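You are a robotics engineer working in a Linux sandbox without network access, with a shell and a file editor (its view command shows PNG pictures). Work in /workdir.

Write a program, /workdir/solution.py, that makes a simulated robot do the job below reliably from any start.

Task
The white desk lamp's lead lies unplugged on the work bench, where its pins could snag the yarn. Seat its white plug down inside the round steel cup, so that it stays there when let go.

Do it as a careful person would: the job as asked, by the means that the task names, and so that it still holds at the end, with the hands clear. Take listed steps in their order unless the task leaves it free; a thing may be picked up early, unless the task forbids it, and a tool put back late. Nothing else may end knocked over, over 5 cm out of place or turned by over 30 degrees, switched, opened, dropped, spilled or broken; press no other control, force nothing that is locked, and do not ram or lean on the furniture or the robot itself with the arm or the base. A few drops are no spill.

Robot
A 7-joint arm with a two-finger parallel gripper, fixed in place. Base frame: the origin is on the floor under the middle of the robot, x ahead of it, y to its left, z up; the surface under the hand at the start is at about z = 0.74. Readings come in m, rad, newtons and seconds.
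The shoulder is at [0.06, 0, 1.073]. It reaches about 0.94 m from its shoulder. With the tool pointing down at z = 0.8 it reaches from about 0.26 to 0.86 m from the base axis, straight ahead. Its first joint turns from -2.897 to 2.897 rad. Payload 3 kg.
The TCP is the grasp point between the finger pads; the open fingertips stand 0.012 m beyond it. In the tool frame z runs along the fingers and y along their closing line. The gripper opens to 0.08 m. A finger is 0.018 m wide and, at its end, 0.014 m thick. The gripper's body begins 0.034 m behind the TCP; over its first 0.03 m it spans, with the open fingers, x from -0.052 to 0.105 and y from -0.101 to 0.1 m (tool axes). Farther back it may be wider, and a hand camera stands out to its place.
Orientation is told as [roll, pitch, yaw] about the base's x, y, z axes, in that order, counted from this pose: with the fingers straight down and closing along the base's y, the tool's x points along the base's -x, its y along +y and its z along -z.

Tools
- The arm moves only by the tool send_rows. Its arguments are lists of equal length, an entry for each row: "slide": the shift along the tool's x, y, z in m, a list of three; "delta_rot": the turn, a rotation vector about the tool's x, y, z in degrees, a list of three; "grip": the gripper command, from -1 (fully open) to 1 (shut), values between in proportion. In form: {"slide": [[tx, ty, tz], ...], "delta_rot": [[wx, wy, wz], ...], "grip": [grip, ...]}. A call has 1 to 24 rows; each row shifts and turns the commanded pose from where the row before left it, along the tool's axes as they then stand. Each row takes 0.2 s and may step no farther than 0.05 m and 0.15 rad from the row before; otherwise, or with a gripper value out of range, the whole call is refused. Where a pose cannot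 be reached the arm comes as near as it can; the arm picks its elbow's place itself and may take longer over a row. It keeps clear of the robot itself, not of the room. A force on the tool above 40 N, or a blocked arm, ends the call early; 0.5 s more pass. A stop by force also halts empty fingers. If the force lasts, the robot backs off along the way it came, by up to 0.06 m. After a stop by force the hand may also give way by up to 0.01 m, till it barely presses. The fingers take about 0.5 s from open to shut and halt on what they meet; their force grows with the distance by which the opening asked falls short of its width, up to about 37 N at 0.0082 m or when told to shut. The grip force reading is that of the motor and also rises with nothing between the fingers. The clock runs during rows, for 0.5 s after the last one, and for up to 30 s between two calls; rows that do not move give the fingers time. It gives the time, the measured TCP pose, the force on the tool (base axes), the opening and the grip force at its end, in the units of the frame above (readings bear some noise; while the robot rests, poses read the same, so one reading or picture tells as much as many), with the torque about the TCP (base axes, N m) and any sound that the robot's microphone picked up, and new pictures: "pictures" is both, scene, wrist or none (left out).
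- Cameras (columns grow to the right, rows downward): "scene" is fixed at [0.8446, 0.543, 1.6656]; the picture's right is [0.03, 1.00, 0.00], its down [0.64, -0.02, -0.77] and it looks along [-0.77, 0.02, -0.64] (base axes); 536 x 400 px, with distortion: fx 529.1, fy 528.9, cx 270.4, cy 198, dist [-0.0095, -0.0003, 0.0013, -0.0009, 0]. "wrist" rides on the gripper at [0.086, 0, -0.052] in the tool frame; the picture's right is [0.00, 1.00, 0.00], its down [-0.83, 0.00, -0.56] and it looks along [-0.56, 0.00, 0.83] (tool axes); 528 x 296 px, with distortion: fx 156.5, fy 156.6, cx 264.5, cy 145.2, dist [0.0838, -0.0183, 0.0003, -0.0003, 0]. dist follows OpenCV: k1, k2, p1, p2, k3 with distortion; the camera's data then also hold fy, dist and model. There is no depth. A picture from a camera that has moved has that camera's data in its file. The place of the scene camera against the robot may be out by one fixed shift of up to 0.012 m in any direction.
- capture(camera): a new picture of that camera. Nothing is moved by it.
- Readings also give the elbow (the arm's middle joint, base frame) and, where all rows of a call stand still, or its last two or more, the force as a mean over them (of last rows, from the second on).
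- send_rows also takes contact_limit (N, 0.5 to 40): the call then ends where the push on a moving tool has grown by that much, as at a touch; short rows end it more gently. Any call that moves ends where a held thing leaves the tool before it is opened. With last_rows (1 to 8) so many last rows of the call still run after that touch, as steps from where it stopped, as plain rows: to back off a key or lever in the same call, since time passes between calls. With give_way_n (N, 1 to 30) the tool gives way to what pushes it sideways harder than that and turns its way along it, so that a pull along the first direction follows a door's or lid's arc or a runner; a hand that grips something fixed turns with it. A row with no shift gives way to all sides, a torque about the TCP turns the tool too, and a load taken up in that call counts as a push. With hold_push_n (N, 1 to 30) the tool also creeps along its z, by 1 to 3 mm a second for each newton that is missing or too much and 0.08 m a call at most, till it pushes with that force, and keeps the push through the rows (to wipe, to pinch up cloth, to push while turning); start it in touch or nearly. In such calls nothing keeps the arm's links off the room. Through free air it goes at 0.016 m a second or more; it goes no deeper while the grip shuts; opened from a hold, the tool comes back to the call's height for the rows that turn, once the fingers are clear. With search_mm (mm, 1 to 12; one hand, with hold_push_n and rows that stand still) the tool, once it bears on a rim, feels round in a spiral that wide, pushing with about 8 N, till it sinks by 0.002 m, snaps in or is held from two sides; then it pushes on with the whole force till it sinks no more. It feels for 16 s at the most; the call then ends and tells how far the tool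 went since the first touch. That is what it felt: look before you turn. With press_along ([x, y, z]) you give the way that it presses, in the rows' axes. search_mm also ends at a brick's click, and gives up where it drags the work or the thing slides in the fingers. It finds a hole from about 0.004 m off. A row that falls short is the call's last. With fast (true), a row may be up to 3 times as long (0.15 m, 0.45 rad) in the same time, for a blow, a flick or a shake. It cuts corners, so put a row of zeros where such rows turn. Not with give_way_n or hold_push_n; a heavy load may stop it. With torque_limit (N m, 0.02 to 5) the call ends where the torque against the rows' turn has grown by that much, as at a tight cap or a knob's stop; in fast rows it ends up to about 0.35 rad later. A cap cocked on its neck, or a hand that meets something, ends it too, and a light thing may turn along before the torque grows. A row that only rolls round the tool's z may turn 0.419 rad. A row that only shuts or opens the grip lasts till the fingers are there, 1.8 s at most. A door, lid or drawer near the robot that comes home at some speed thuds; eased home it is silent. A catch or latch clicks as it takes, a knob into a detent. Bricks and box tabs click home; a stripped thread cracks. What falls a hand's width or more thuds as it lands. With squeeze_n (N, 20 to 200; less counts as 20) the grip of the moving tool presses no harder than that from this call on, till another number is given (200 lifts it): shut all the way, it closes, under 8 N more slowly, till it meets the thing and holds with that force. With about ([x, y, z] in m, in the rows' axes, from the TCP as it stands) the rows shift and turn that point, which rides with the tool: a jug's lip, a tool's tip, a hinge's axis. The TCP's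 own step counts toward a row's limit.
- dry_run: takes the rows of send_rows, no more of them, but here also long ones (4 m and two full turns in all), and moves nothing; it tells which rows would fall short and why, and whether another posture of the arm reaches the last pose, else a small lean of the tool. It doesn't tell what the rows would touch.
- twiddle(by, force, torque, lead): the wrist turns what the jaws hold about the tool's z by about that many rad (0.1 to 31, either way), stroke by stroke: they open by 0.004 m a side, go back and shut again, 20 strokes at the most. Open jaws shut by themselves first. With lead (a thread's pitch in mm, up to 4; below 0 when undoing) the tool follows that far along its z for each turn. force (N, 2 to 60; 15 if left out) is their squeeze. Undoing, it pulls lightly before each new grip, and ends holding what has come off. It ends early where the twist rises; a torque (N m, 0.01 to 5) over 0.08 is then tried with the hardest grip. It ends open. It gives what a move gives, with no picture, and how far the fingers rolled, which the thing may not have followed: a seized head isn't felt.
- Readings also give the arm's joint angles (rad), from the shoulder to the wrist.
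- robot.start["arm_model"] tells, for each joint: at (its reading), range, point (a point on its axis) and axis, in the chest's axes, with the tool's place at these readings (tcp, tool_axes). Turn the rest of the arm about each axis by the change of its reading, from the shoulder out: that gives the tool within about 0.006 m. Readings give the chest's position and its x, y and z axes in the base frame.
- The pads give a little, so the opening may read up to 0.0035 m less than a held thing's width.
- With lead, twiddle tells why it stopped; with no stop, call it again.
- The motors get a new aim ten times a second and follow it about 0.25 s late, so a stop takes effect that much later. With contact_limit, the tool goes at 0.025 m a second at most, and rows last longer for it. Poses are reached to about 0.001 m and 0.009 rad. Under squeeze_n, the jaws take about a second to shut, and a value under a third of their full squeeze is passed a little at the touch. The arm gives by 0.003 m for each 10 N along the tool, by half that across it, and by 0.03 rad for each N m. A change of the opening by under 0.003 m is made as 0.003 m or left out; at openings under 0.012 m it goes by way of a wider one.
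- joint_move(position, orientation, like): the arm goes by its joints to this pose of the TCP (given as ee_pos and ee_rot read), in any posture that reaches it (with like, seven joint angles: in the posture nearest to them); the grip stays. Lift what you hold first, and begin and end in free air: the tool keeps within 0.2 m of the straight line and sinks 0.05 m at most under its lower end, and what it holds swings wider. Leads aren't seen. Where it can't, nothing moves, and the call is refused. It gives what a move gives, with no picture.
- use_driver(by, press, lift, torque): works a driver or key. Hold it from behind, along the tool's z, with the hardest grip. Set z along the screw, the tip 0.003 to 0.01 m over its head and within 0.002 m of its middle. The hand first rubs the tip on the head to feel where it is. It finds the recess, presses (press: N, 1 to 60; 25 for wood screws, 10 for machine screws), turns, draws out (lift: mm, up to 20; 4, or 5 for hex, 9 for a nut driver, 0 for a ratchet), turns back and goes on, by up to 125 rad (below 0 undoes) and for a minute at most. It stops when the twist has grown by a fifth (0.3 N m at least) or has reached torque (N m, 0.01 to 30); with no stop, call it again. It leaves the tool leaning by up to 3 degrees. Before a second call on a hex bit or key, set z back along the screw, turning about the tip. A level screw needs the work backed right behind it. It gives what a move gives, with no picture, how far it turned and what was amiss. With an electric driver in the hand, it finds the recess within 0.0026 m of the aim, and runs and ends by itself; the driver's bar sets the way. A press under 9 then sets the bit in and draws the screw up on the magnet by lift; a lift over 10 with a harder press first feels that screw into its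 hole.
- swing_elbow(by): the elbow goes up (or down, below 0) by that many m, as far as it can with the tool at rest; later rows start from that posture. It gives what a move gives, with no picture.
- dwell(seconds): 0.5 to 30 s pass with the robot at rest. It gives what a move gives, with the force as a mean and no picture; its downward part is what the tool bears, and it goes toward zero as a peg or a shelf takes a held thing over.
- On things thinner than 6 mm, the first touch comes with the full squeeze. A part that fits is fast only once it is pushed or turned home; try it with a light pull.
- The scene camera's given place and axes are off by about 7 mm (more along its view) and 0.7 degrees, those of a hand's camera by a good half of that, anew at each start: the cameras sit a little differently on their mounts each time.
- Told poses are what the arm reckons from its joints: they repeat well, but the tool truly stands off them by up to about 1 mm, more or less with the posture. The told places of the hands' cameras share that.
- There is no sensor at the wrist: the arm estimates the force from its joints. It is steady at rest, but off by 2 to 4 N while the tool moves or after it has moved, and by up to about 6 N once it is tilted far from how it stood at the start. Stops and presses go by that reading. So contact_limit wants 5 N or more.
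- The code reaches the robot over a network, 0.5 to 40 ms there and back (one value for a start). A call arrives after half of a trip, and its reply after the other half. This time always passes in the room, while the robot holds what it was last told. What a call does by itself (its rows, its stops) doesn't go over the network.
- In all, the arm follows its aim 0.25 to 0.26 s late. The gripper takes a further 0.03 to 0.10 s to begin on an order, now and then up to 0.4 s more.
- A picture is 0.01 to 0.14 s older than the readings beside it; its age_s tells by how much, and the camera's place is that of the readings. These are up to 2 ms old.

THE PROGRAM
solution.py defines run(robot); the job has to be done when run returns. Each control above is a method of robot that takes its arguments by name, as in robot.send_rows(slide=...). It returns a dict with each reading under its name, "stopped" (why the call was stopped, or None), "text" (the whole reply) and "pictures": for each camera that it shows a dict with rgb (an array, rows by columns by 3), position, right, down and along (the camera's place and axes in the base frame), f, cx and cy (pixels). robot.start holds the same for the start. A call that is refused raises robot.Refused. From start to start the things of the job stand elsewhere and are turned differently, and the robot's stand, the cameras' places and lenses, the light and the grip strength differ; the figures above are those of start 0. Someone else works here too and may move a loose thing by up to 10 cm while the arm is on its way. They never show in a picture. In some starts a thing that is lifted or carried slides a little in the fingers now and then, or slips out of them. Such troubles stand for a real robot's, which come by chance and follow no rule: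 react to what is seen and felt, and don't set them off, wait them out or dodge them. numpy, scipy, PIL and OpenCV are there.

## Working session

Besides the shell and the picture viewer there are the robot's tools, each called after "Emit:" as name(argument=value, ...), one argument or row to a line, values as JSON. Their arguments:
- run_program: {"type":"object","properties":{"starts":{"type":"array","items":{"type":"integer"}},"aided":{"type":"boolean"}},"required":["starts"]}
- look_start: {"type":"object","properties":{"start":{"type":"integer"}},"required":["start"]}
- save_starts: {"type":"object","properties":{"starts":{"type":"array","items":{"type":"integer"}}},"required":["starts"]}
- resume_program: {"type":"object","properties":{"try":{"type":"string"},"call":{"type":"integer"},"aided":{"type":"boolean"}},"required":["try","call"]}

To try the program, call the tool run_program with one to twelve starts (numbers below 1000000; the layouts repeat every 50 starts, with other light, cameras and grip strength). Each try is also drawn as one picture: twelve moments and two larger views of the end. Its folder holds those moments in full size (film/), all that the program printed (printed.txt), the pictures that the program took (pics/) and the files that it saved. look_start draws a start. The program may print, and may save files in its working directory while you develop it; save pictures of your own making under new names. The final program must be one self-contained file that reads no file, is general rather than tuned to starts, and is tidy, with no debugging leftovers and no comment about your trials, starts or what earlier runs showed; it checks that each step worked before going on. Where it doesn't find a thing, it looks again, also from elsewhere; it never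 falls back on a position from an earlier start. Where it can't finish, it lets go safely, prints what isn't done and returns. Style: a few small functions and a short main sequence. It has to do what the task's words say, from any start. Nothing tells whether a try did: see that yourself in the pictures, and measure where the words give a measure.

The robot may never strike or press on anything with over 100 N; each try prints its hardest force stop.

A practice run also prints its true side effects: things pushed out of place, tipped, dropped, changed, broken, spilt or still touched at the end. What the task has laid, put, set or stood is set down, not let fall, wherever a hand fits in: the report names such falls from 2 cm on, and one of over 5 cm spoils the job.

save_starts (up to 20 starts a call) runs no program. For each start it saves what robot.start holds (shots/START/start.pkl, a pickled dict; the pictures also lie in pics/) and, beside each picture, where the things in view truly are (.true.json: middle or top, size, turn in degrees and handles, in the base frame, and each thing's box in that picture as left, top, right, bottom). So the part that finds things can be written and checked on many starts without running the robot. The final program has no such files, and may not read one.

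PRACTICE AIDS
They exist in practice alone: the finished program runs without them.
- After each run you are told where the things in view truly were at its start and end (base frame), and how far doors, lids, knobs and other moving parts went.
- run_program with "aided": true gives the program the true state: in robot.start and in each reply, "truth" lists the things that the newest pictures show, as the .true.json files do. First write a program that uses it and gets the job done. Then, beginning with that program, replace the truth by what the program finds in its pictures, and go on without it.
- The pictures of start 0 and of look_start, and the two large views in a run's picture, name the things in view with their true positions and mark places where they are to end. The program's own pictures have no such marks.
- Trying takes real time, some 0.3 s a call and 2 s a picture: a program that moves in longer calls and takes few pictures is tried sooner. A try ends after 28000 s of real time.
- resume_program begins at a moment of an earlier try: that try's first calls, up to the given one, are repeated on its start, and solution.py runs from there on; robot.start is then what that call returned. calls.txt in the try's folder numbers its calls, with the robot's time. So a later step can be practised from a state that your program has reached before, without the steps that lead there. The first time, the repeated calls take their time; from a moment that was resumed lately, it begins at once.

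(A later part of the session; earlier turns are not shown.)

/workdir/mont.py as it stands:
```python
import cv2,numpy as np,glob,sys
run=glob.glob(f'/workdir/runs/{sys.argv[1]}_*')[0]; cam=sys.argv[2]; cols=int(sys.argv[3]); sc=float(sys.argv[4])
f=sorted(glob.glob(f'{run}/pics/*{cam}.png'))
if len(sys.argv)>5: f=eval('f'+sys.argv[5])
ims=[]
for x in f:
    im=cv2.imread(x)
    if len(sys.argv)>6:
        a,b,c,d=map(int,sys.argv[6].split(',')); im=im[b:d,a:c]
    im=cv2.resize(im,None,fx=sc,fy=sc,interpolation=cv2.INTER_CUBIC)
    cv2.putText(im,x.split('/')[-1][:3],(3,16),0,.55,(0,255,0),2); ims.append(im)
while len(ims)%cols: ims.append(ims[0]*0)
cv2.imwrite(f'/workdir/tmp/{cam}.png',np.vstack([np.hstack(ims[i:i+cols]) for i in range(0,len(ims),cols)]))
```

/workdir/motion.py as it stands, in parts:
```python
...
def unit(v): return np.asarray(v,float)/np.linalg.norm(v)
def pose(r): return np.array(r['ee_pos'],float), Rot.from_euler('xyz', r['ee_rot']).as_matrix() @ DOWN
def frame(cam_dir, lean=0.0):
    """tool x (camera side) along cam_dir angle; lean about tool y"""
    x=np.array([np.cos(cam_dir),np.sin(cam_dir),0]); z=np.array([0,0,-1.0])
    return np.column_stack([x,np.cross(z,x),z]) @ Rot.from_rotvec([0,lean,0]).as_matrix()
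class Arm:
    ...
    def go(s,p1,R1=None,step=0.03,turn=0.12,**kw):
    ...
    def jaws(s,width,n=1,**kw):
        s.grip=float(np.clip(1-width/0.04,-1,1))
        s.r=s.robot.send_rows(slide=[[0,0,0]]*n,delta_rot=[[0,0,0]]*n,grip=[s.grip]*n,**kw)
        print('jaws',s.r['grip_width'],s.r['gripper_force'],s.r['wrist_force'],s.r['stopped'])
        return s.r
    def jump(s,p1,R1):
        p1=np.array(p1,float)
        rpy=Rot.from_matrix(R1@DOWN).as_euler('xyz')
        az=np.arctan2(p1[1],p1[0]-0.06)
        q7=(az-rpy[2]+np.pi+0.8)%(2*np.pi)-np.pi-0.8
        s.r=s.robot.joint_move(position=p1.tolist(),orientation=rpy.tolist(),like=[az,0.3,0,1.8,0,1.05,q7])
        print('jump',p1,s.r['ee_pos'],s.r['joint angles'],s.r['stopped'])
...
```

View /workdir/tmp/wrist.png

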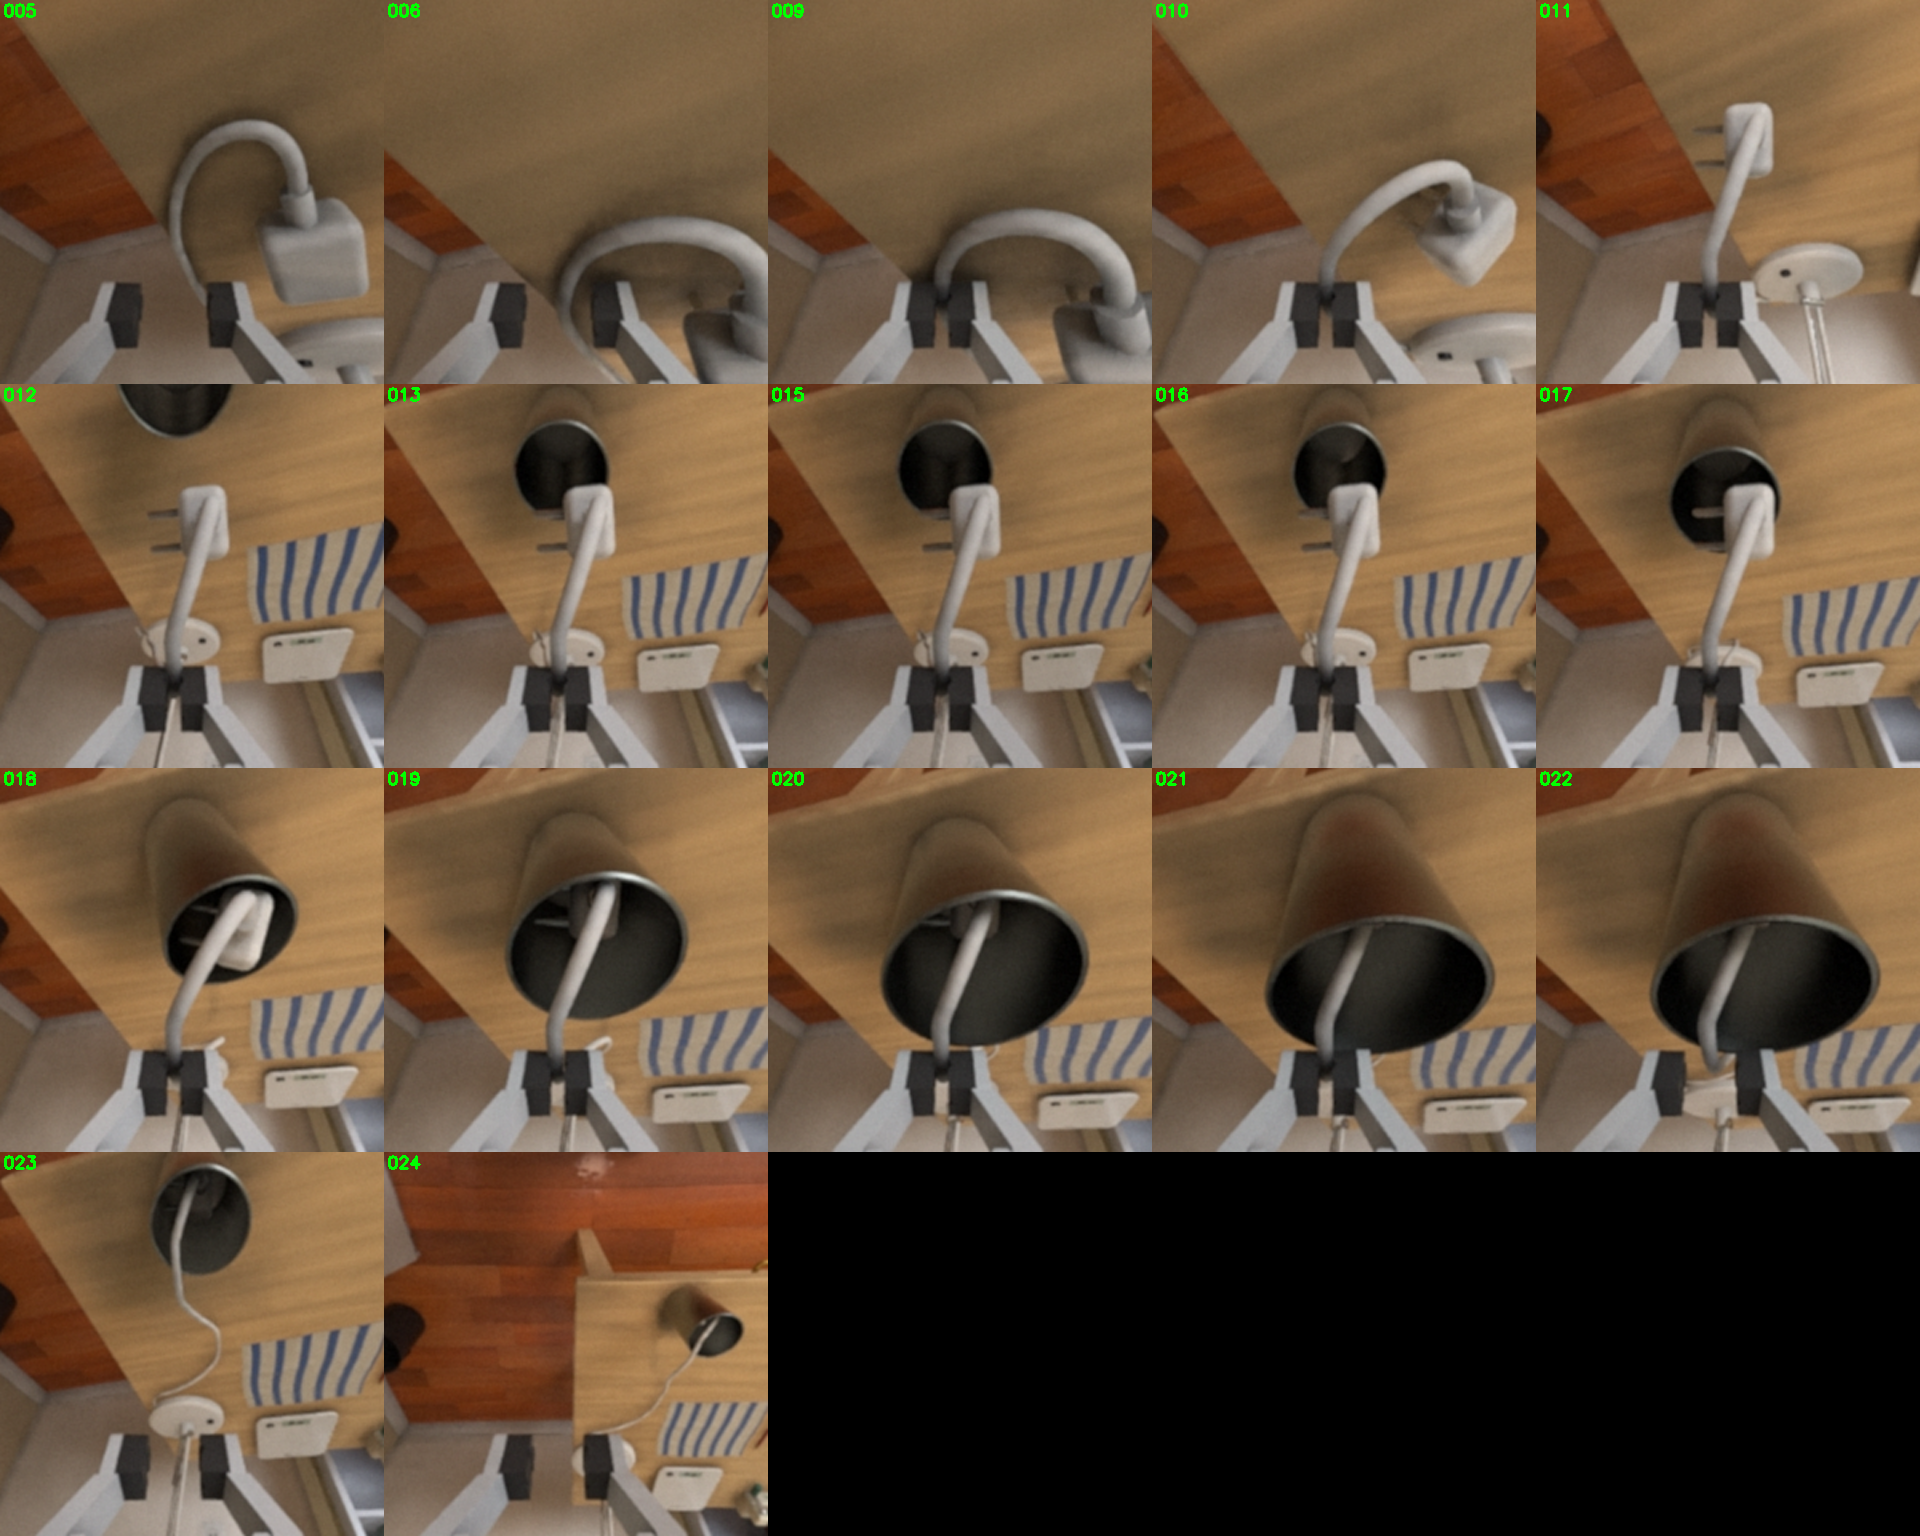

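View /workdir/tmp/scene.png

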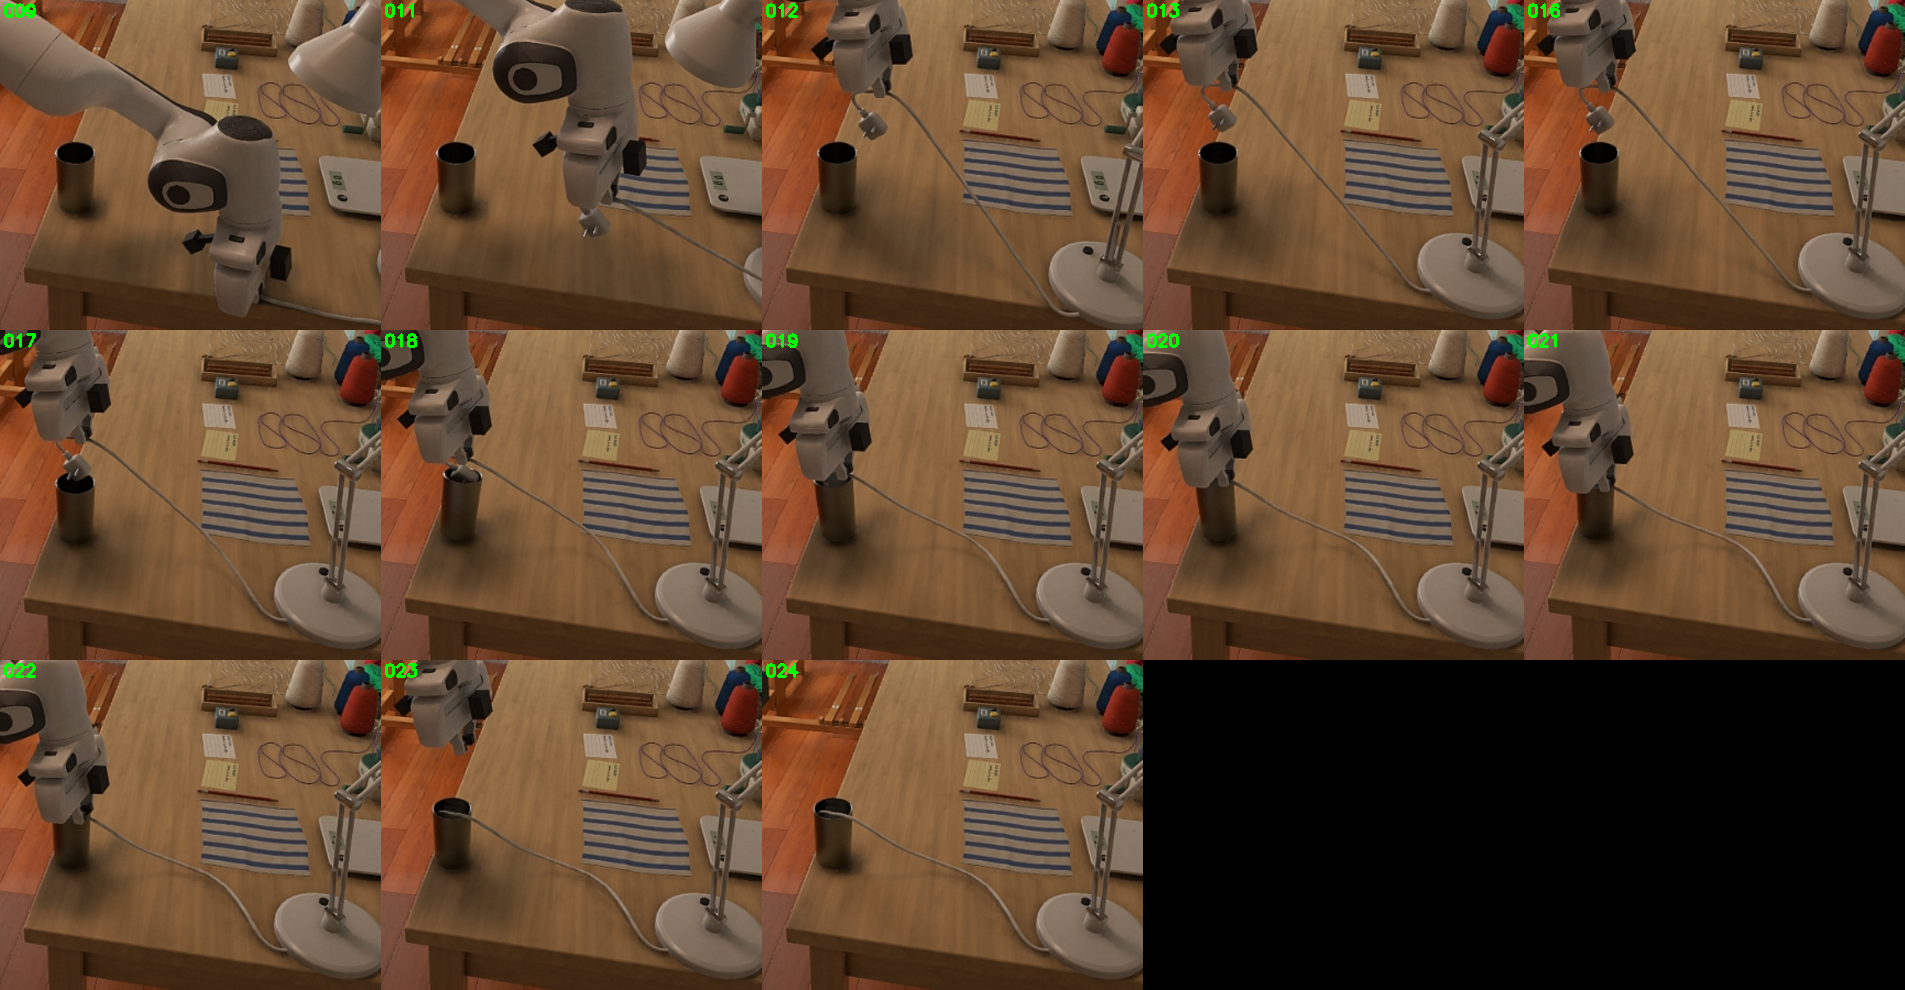

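```bash
cd /workdir; cat > body.py <<'E'
def things(r):
    t=r['truth']; t=t['things'] if isinstance(t,dict) else t
    return {x['name']+('' if 'centre' in x else ' floor'):x for x in t}
def show(tag,a,r):
    p=things(r).get('desk lamp plug')
    if p:
        E=p['foot_top_z'][1]-p['foot_top_z'][0]; tl=np.radians(p['tilt']); e=(E-0.043*abs(np.cos(tl)))/np.sin(tl)
        print('##',tag,np.round(p['centre']-pose(a.r)[0],3),p['yaw'],p['tilt'],round(E,3),'roll',np.round(42-np.degrees(np.arccos(min(1,e/0.0538)))))
def run(robot):
    a=Arm(robot); up=np.array([0,0,1.])
    T=things(robot.start); P=np.array(T['desk lamp plug']['centre'])
    g=P+[0.056,-0.019,0]; g[2]=0.754; t=np.radians(70)-np.pi
    a.jump([0.12,0.45,1.12],frame(-np.pi/2))
    R=frame(t,-np.radians(12))
    a.go(g+[0,-0.08,0.18],R)
    a.jaws(0.026)
    a.go(g+0.04*up)
    a.go(g-0.005*up,step=0.005,contact_limit=6)
    p,_=pose(a.r)
    a.go(p+0.001*up)
    a.jaws(0)
    a.go(g+[-0.01,-0.01,0.05],step=0.012)
    a.go(g+[-0.03,-0.06,0.16],step=0.012)
    H=np.array([0.08,0.6,0.93])
    a.go(H-[0,0.04,0],frame(-np.pi/2,-0.2),step=0.012)
    a.go(H,step=0.012)
    show('lean-12',a,a.jaws(0,5,pictures='both'))
    robot.dwell(seconds=25)
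    show('dwell',a,a.jaws(0,1,pictures='both'))
    for l in (0,15,30,-12):
        a.go(H,frame(-np.pi/2,np.radians(l)),turn=0.06)
        show('lean%d'%l,a,a.jaws(0,5,pictures='both'))
    a.go(H,frame(-np.pi/2,0),turn=0.06)
    for k in range(2):
        a.r=robot.send_rows(slide=[[0,0,-0.04],[0,0,0.04]]*6,delta_rot=[[0,0,0]]*12,grip=[1]*12)
    show('bounce',a,a.jaws(0,10,pictures='both'))
    a.go([0.08,0.6,0.845],step=0.01); show('down',a,a.jaws(0,1,pictures='both'))
    a.go([0.08,0.68,0.835],step=0.01); show('drag',a,a.jaws(0,1,pictures='both'))
    a.go([0.08,0.62,0.93],step=0.01); show('up',a,a.jaws(0,5,pictures='both'))
E
cat motion.py body.py > solution.py
```

```text
(no output)
```

Emit:
run_program(
  starts=[22],
  aided=true,
)

```text
start 22: the program ran to its end; ended at 84 s after 32 calls; force stops 0; side effects: bench lamp cord is still touched; picture: runs/014_start22/film.png
truly, at the start (base frame, m): desk lamp plug middle [0.11, 0.834, 0.761], turned 2.0 degrees; steel cup top [0.006, 0.5, 0.744], turned -8.0 degrees
truly, at the end (base frame, m): desk lamp plug middle [0.067, 0.591, 0.851], turned 89.0 degrees; steel cup top [0.006, 0.5, 0.744], turned -8.0 degrees; desk lamp cord middle [0.106, 0.749, 0.826]; steel cup middle [0.006, 0.5, 0.798], turned -8.0 degrees; woven sample middle [-0.148, 0.827, 0.741], its own corners [[-0.256, 0.721, 0.742], [-0.039, 0.726, 0.741], [-0.043, 0.926, 0.741], [-0.26, 0.921, 0.741]], 100% lying open; desk lamp switch middle [0.085, 0.94, 0.762], slid to -0.0 (shut 0.0, open 0.002); desk lamp middle [0.031, 1.006, 0.968], turned -108.0 degrees; yarn scale tare button middle [-0.085, 0.984, 0.759], slid to -0.0 (shut 0.0, open 0.002); pencil middle [-0.285, 0.8, 0.744], turned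 88.0 degrees
truly, parts that move: yarn scale tare button slides from 0 (shut) to 2 (open) mm: -0 at the start, -0 to -0 on the way, -0 at the end; desk lamp switch slides from 0 (shut) to 2 (open) mm: -0 at the start, -0 to -0 on the way, -0 at the end
, 0.763, 0.279]
go [0.136 0.755 0.914] err [-0.0008 -0.001  -0.0005] 0.004 F [-0.5, 2.6, -2.1] w 0.0051 q [1.47, 0.719, 0.01, 1.477, -0.079, 0.747, 0.309]
go [0.08 0.56 0.93] err [ 0.0008 -0.0013 -0.0002] 0.009 F [0.9, 3.5, -2.4] w 0.0051 q [1.367, 0.168, 0.162, 2.33, -0.049, 0.438, -0.005]
go [0.08 0.6  0.93] err [-0.0008 -0.0002 -0.0003] 0.002 F [-0.4, -0.2, -1.7] w 0.0051 q [1.421, 0.267, 0.115, 2.182, -0.052, 0.489, 0.0]
jaws 0.0051 33.9 [-0.3, -0.1, -1.5] None
## lean-12 [-0.012 -0.02  -0.086] 91.0 85 0.057 roll 36.0
jaws 0.0051 33.7 [-0.2, -0.1, -1.6] None
## dwell [-0.011 -0.019 -0.086] 91.0 85 0.057 roll 36.0
go [0.08 0.6  0.93] err [-0.0002 -0.0001  0.0004] 0.003 F [-0.7, -0.4, -1.0] w 0.0051 q [1.421, 0.33, 0.122, 2.012, -0.054, 0.805, 0.002]
jaws 0.0051 34.2 [-0.7, -0.4, -1.0] None
## lean0 [-0.012 -0.029 -0.079] 88.0 85 0.058 roll 42.0
go [0.08 0.6  0.93] err [0.0013 0.0002 0.    ] 0.001 F [-1.4, -0.4, -1.2] w 0.0051 q [1.429, 0.463, 0.122, 1.761, -0.065, 1.185, 0.009]
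jaws 0.0051 33.9 [-1.4, -0.3, -1.1] None
## lean15 [-0.013 -0.038 -0.069] 84.0 84 0.057 roll 31.0
go [0.08 0.6  0.93] err [-0.0009  0.0008 -0.0002] 0.004 F [-1.4, -2.2, -0.8] w 0.0051 q [1.45, 0.646, 0.12, 1.459, -0.073, 1.566, 0.019]
jaws 0.0051 34.1 [-1.6, -2.4, -0.9] None
## lean30 [-0.017 -0.045 -0.057] 77.0 83 0.056 roll 24.0
go [0.08 0.6  0.93] err [ 0.0011 -0.0009  0.0004] 0.004 F [0.4, 0.4, 0.2] w 0.0051 q [1.379, 0.265, 0.155, 2.183, -0.059, 0.489, -0.002]
jaws 0.0051 34.2 [0.2, 0.6, 0.0] None
## lean-12 [-0.012 -0.019 -0.086] 92.0 85 0.057 roll 36.0
go [0.08 0.6  0.93] err [-0.0002 -0.0004 -0.0001] 0.006 F [-0.5, -0.3, -0.6] w 0.0051 q [1.391, 0.33, 0.155, 2.018, -0.075, 0.798, 0.014]
jaws 0.0051 34.6 [-1.1, -0.8, 0.1] None
## bounce [-0.012 -0.028 -0.08 ] 89.0 85 0.057 roll 36.0
go [0.08  0.6   0.845] err [-0.0002  0.0005 -0.0003] 0.0 F [-0.2, -1.0, 0.7] w 0.0051 q [1.433, 0.487, 0.105, 2.03, -0.084, 0.625, 0.019]
jaws 0.0051 34.4 [-0.1, -1.0, 0.5] None
## down [-0.012 -0.029 -0.078] 90.0 86 0.056 roll 33.0
go [0.08  0.68  0.835] err [ 0.0004  0.     -0.0003] 0.003 F [-0.6, -1.9, -0.7] w 0.0051 q [1.447, 0.703, 0.106, 1.676, -0.099, 0.766, 0.024]
jaws 0.0051 34.0 [-0.6, -2.0, -0.7] None
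## drag [-0.024 -0.051 -0.071] 81.0 76 0.058 roll 18.0
go [0.08 0.62 0.93] err [-0.0007 -0.001  -0.0007] 0.001 F [-0.2, -0.4, -1.1] w 0.0051 q [1.405, 0.38, 0.143, 1.941, -0.072, 0.824, 0.012]
jaws 0.0051 33.6 [-0.1, -0.7, -0.8] None
## up [-0.012 -0.028 -0.079] 89.0 85 0.057 roll 36.0
```

```bash
cd /workdir; python3 mont.py 014 scene 5 3 "[1:]" 270,180,400,350; python3 mont.py 014 wrist 5 2.6 "[1:]" 200,40,350,220
```

```text
(no output)
```

View /workdir/tmp/scene.png

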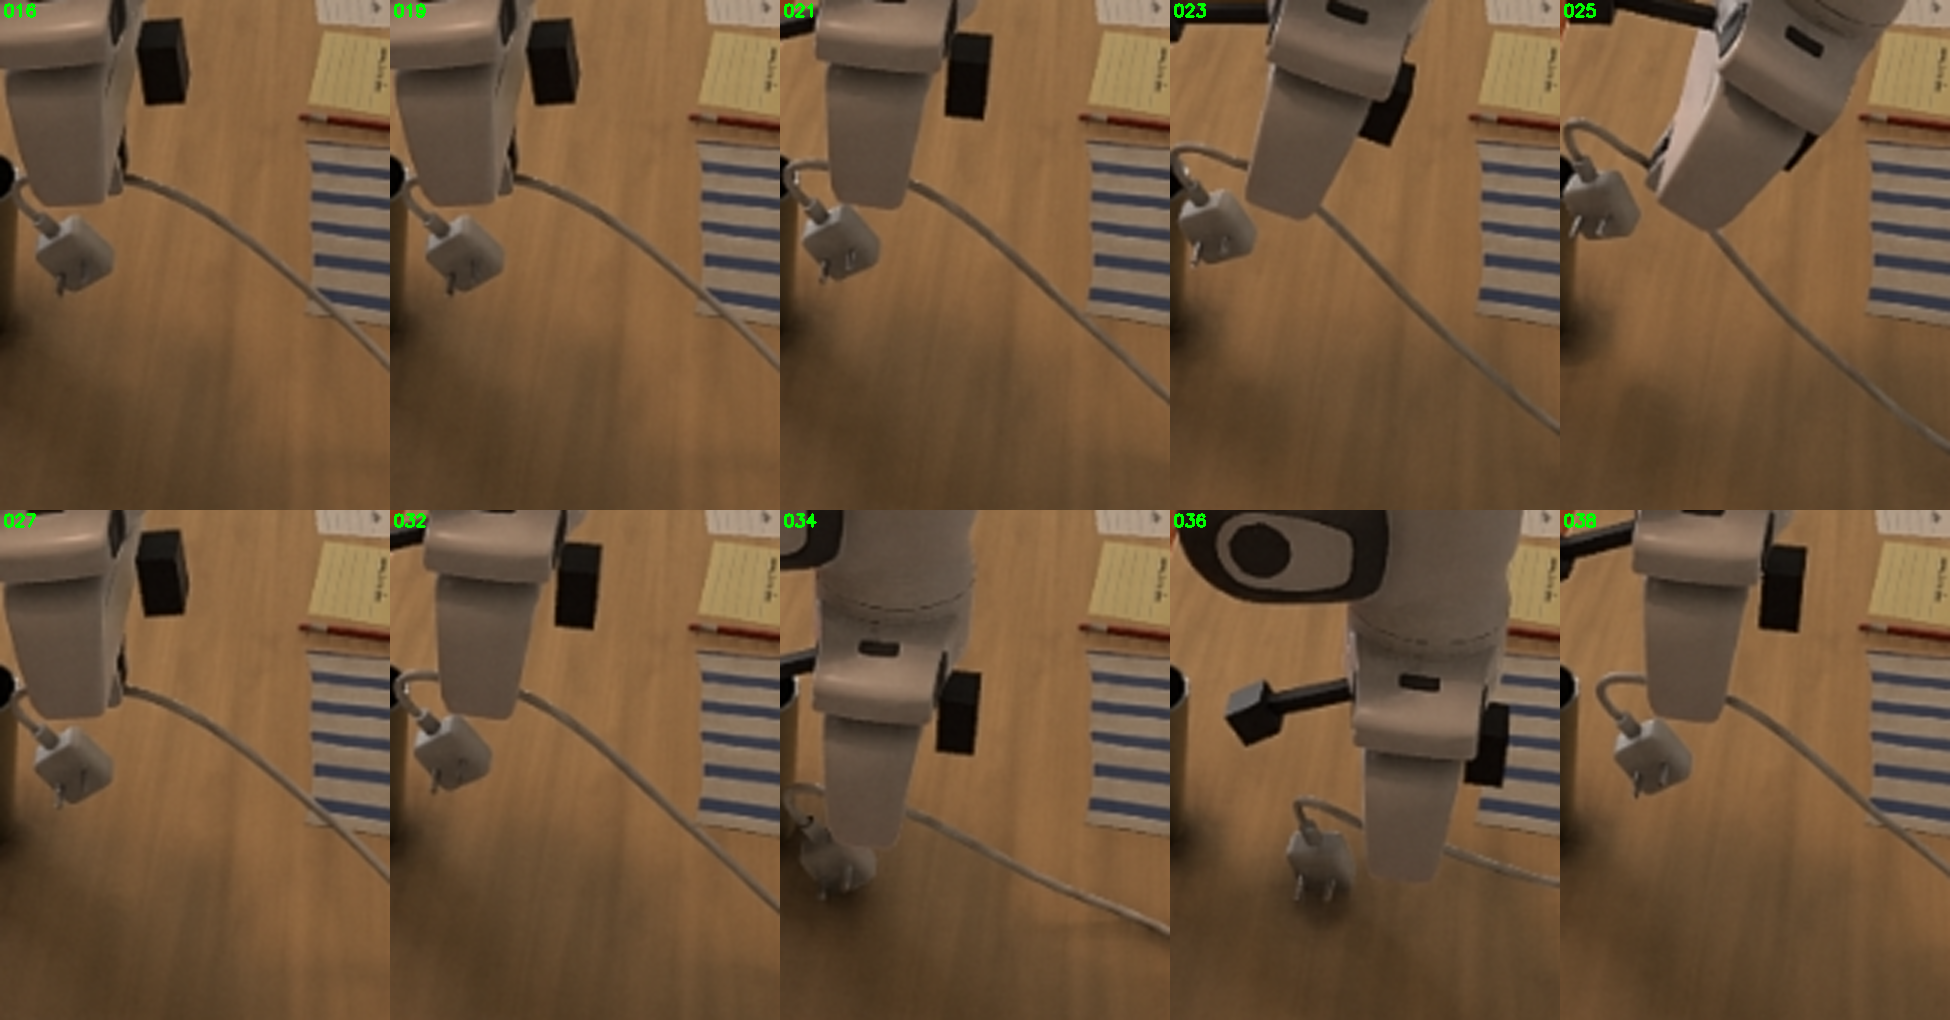

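```bash
cd /workdir; cat > body.py <<'E'
def things(r):
    t=r['truth']; t=t['things'] if isinstance(t,dict) else t
    return {x['name']+('' if 'centre' in x else ' floor'):x for x in t}
def show(tag,a,r):
    p=things(r).get('desk lamp plug'); c=things(r).get('steel cup')
    if p:
        E=p['foot_top_z'][1]-p['foot_top_z'][0]; tl=np.radians(p['tilt']); e=(E-0.043*abs(np.cos(tl)))/np.sin(tl)
        print('##',tag,p['centre'],np.round(p['centre']-pose(a.r)[0],3),p['yaw'],p['tilt'],p['foot_top_z'],'roll',np.round(42-np.degrees(np.arccos(min(1,e/0.0538)))),c and (c['centre'],c['tilt']))
    else: print('##',tag,c and (c['centre'],c['tilt']))
HOLD={0.3515:([0.056,-0.019,0],70),0.1417:([0.037,-0.051,0],40),0.304:([0.048,-0.036,0],60),0.2953:([0.064,0.008,0],76)}
def run(robot):
    a=Arm(robot); up=np.array([0,0,1.])
    off,t=HOLD[robot.start['ee_pos'][0]]; t=np.radians(t)-np.pi
    T=things(robot.start); P=np.array(T['desk lamp plug']['centre'])
    C=np.array(T['steel cup']['centre'] if 'steel cup' in T else T['steel cup floor']['top']); C[2]=0.855
    g=P+off; g[2]=0.754
    a.jump([0.12,0.45,1.12],frame(-np.pi/2))
    R=frame(t,-np.radians(12))
    a.go(g+[0,-0.08,0.18],R)
    a.jaws(0.026)
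    a.go(g+0.04*up)
    a.go(g-0.005*up,step=0.005,contact_limit=6)
    p,_=pose(a.r)
    a.go(p+0.001*up)
    a.jaws(0)
    a.go(g+[-0.01,-0.01,0.05],step=0.012)
    a.go(g+[-0.03,-0.06,0.16],step=0.012)
    a.go(g+[-0.03,-0.09,0.24],step=0.012)
    d=unit([C[0]-P[0]-0.02,C[1]-P[1]-0.2,0]); R=frame(np.arctan2(d[1],d[0]),-np.radians(12))
    H=C+0.145*up-0.02*d
    a.go(H+0.01*d,R,step=0.012)
    a.go(H,R,step=0.012)
    r=a.jaws(0,6,pictures='wrist'); p=things(r)['desk lamp plug'];show('hang',a,r)
    pins=-R[:,1]
    H[:2]=pose(r)[0][:2]+C[:2]-(p['centre']-0.0045*pins)[:2]
    for z in (0.98,0.95,0.935,0.92,0.9,0.885,0.875):
        H[2]=z
        r=a.go(H,step=0.005,pictures='wrist'); show(z,a,r)
    a.jaws(0.02,pictures='both')
    a.go(H+0.06*up,step=0.015)
    r=a.go(C-0.05*d+0.08*up,frame(np.arctan2(d[1],d[0]),0.3),pictures='both'); show('end',a,r)
E
cat motion.py body.py > solution.py
```

```text
(no output)
```

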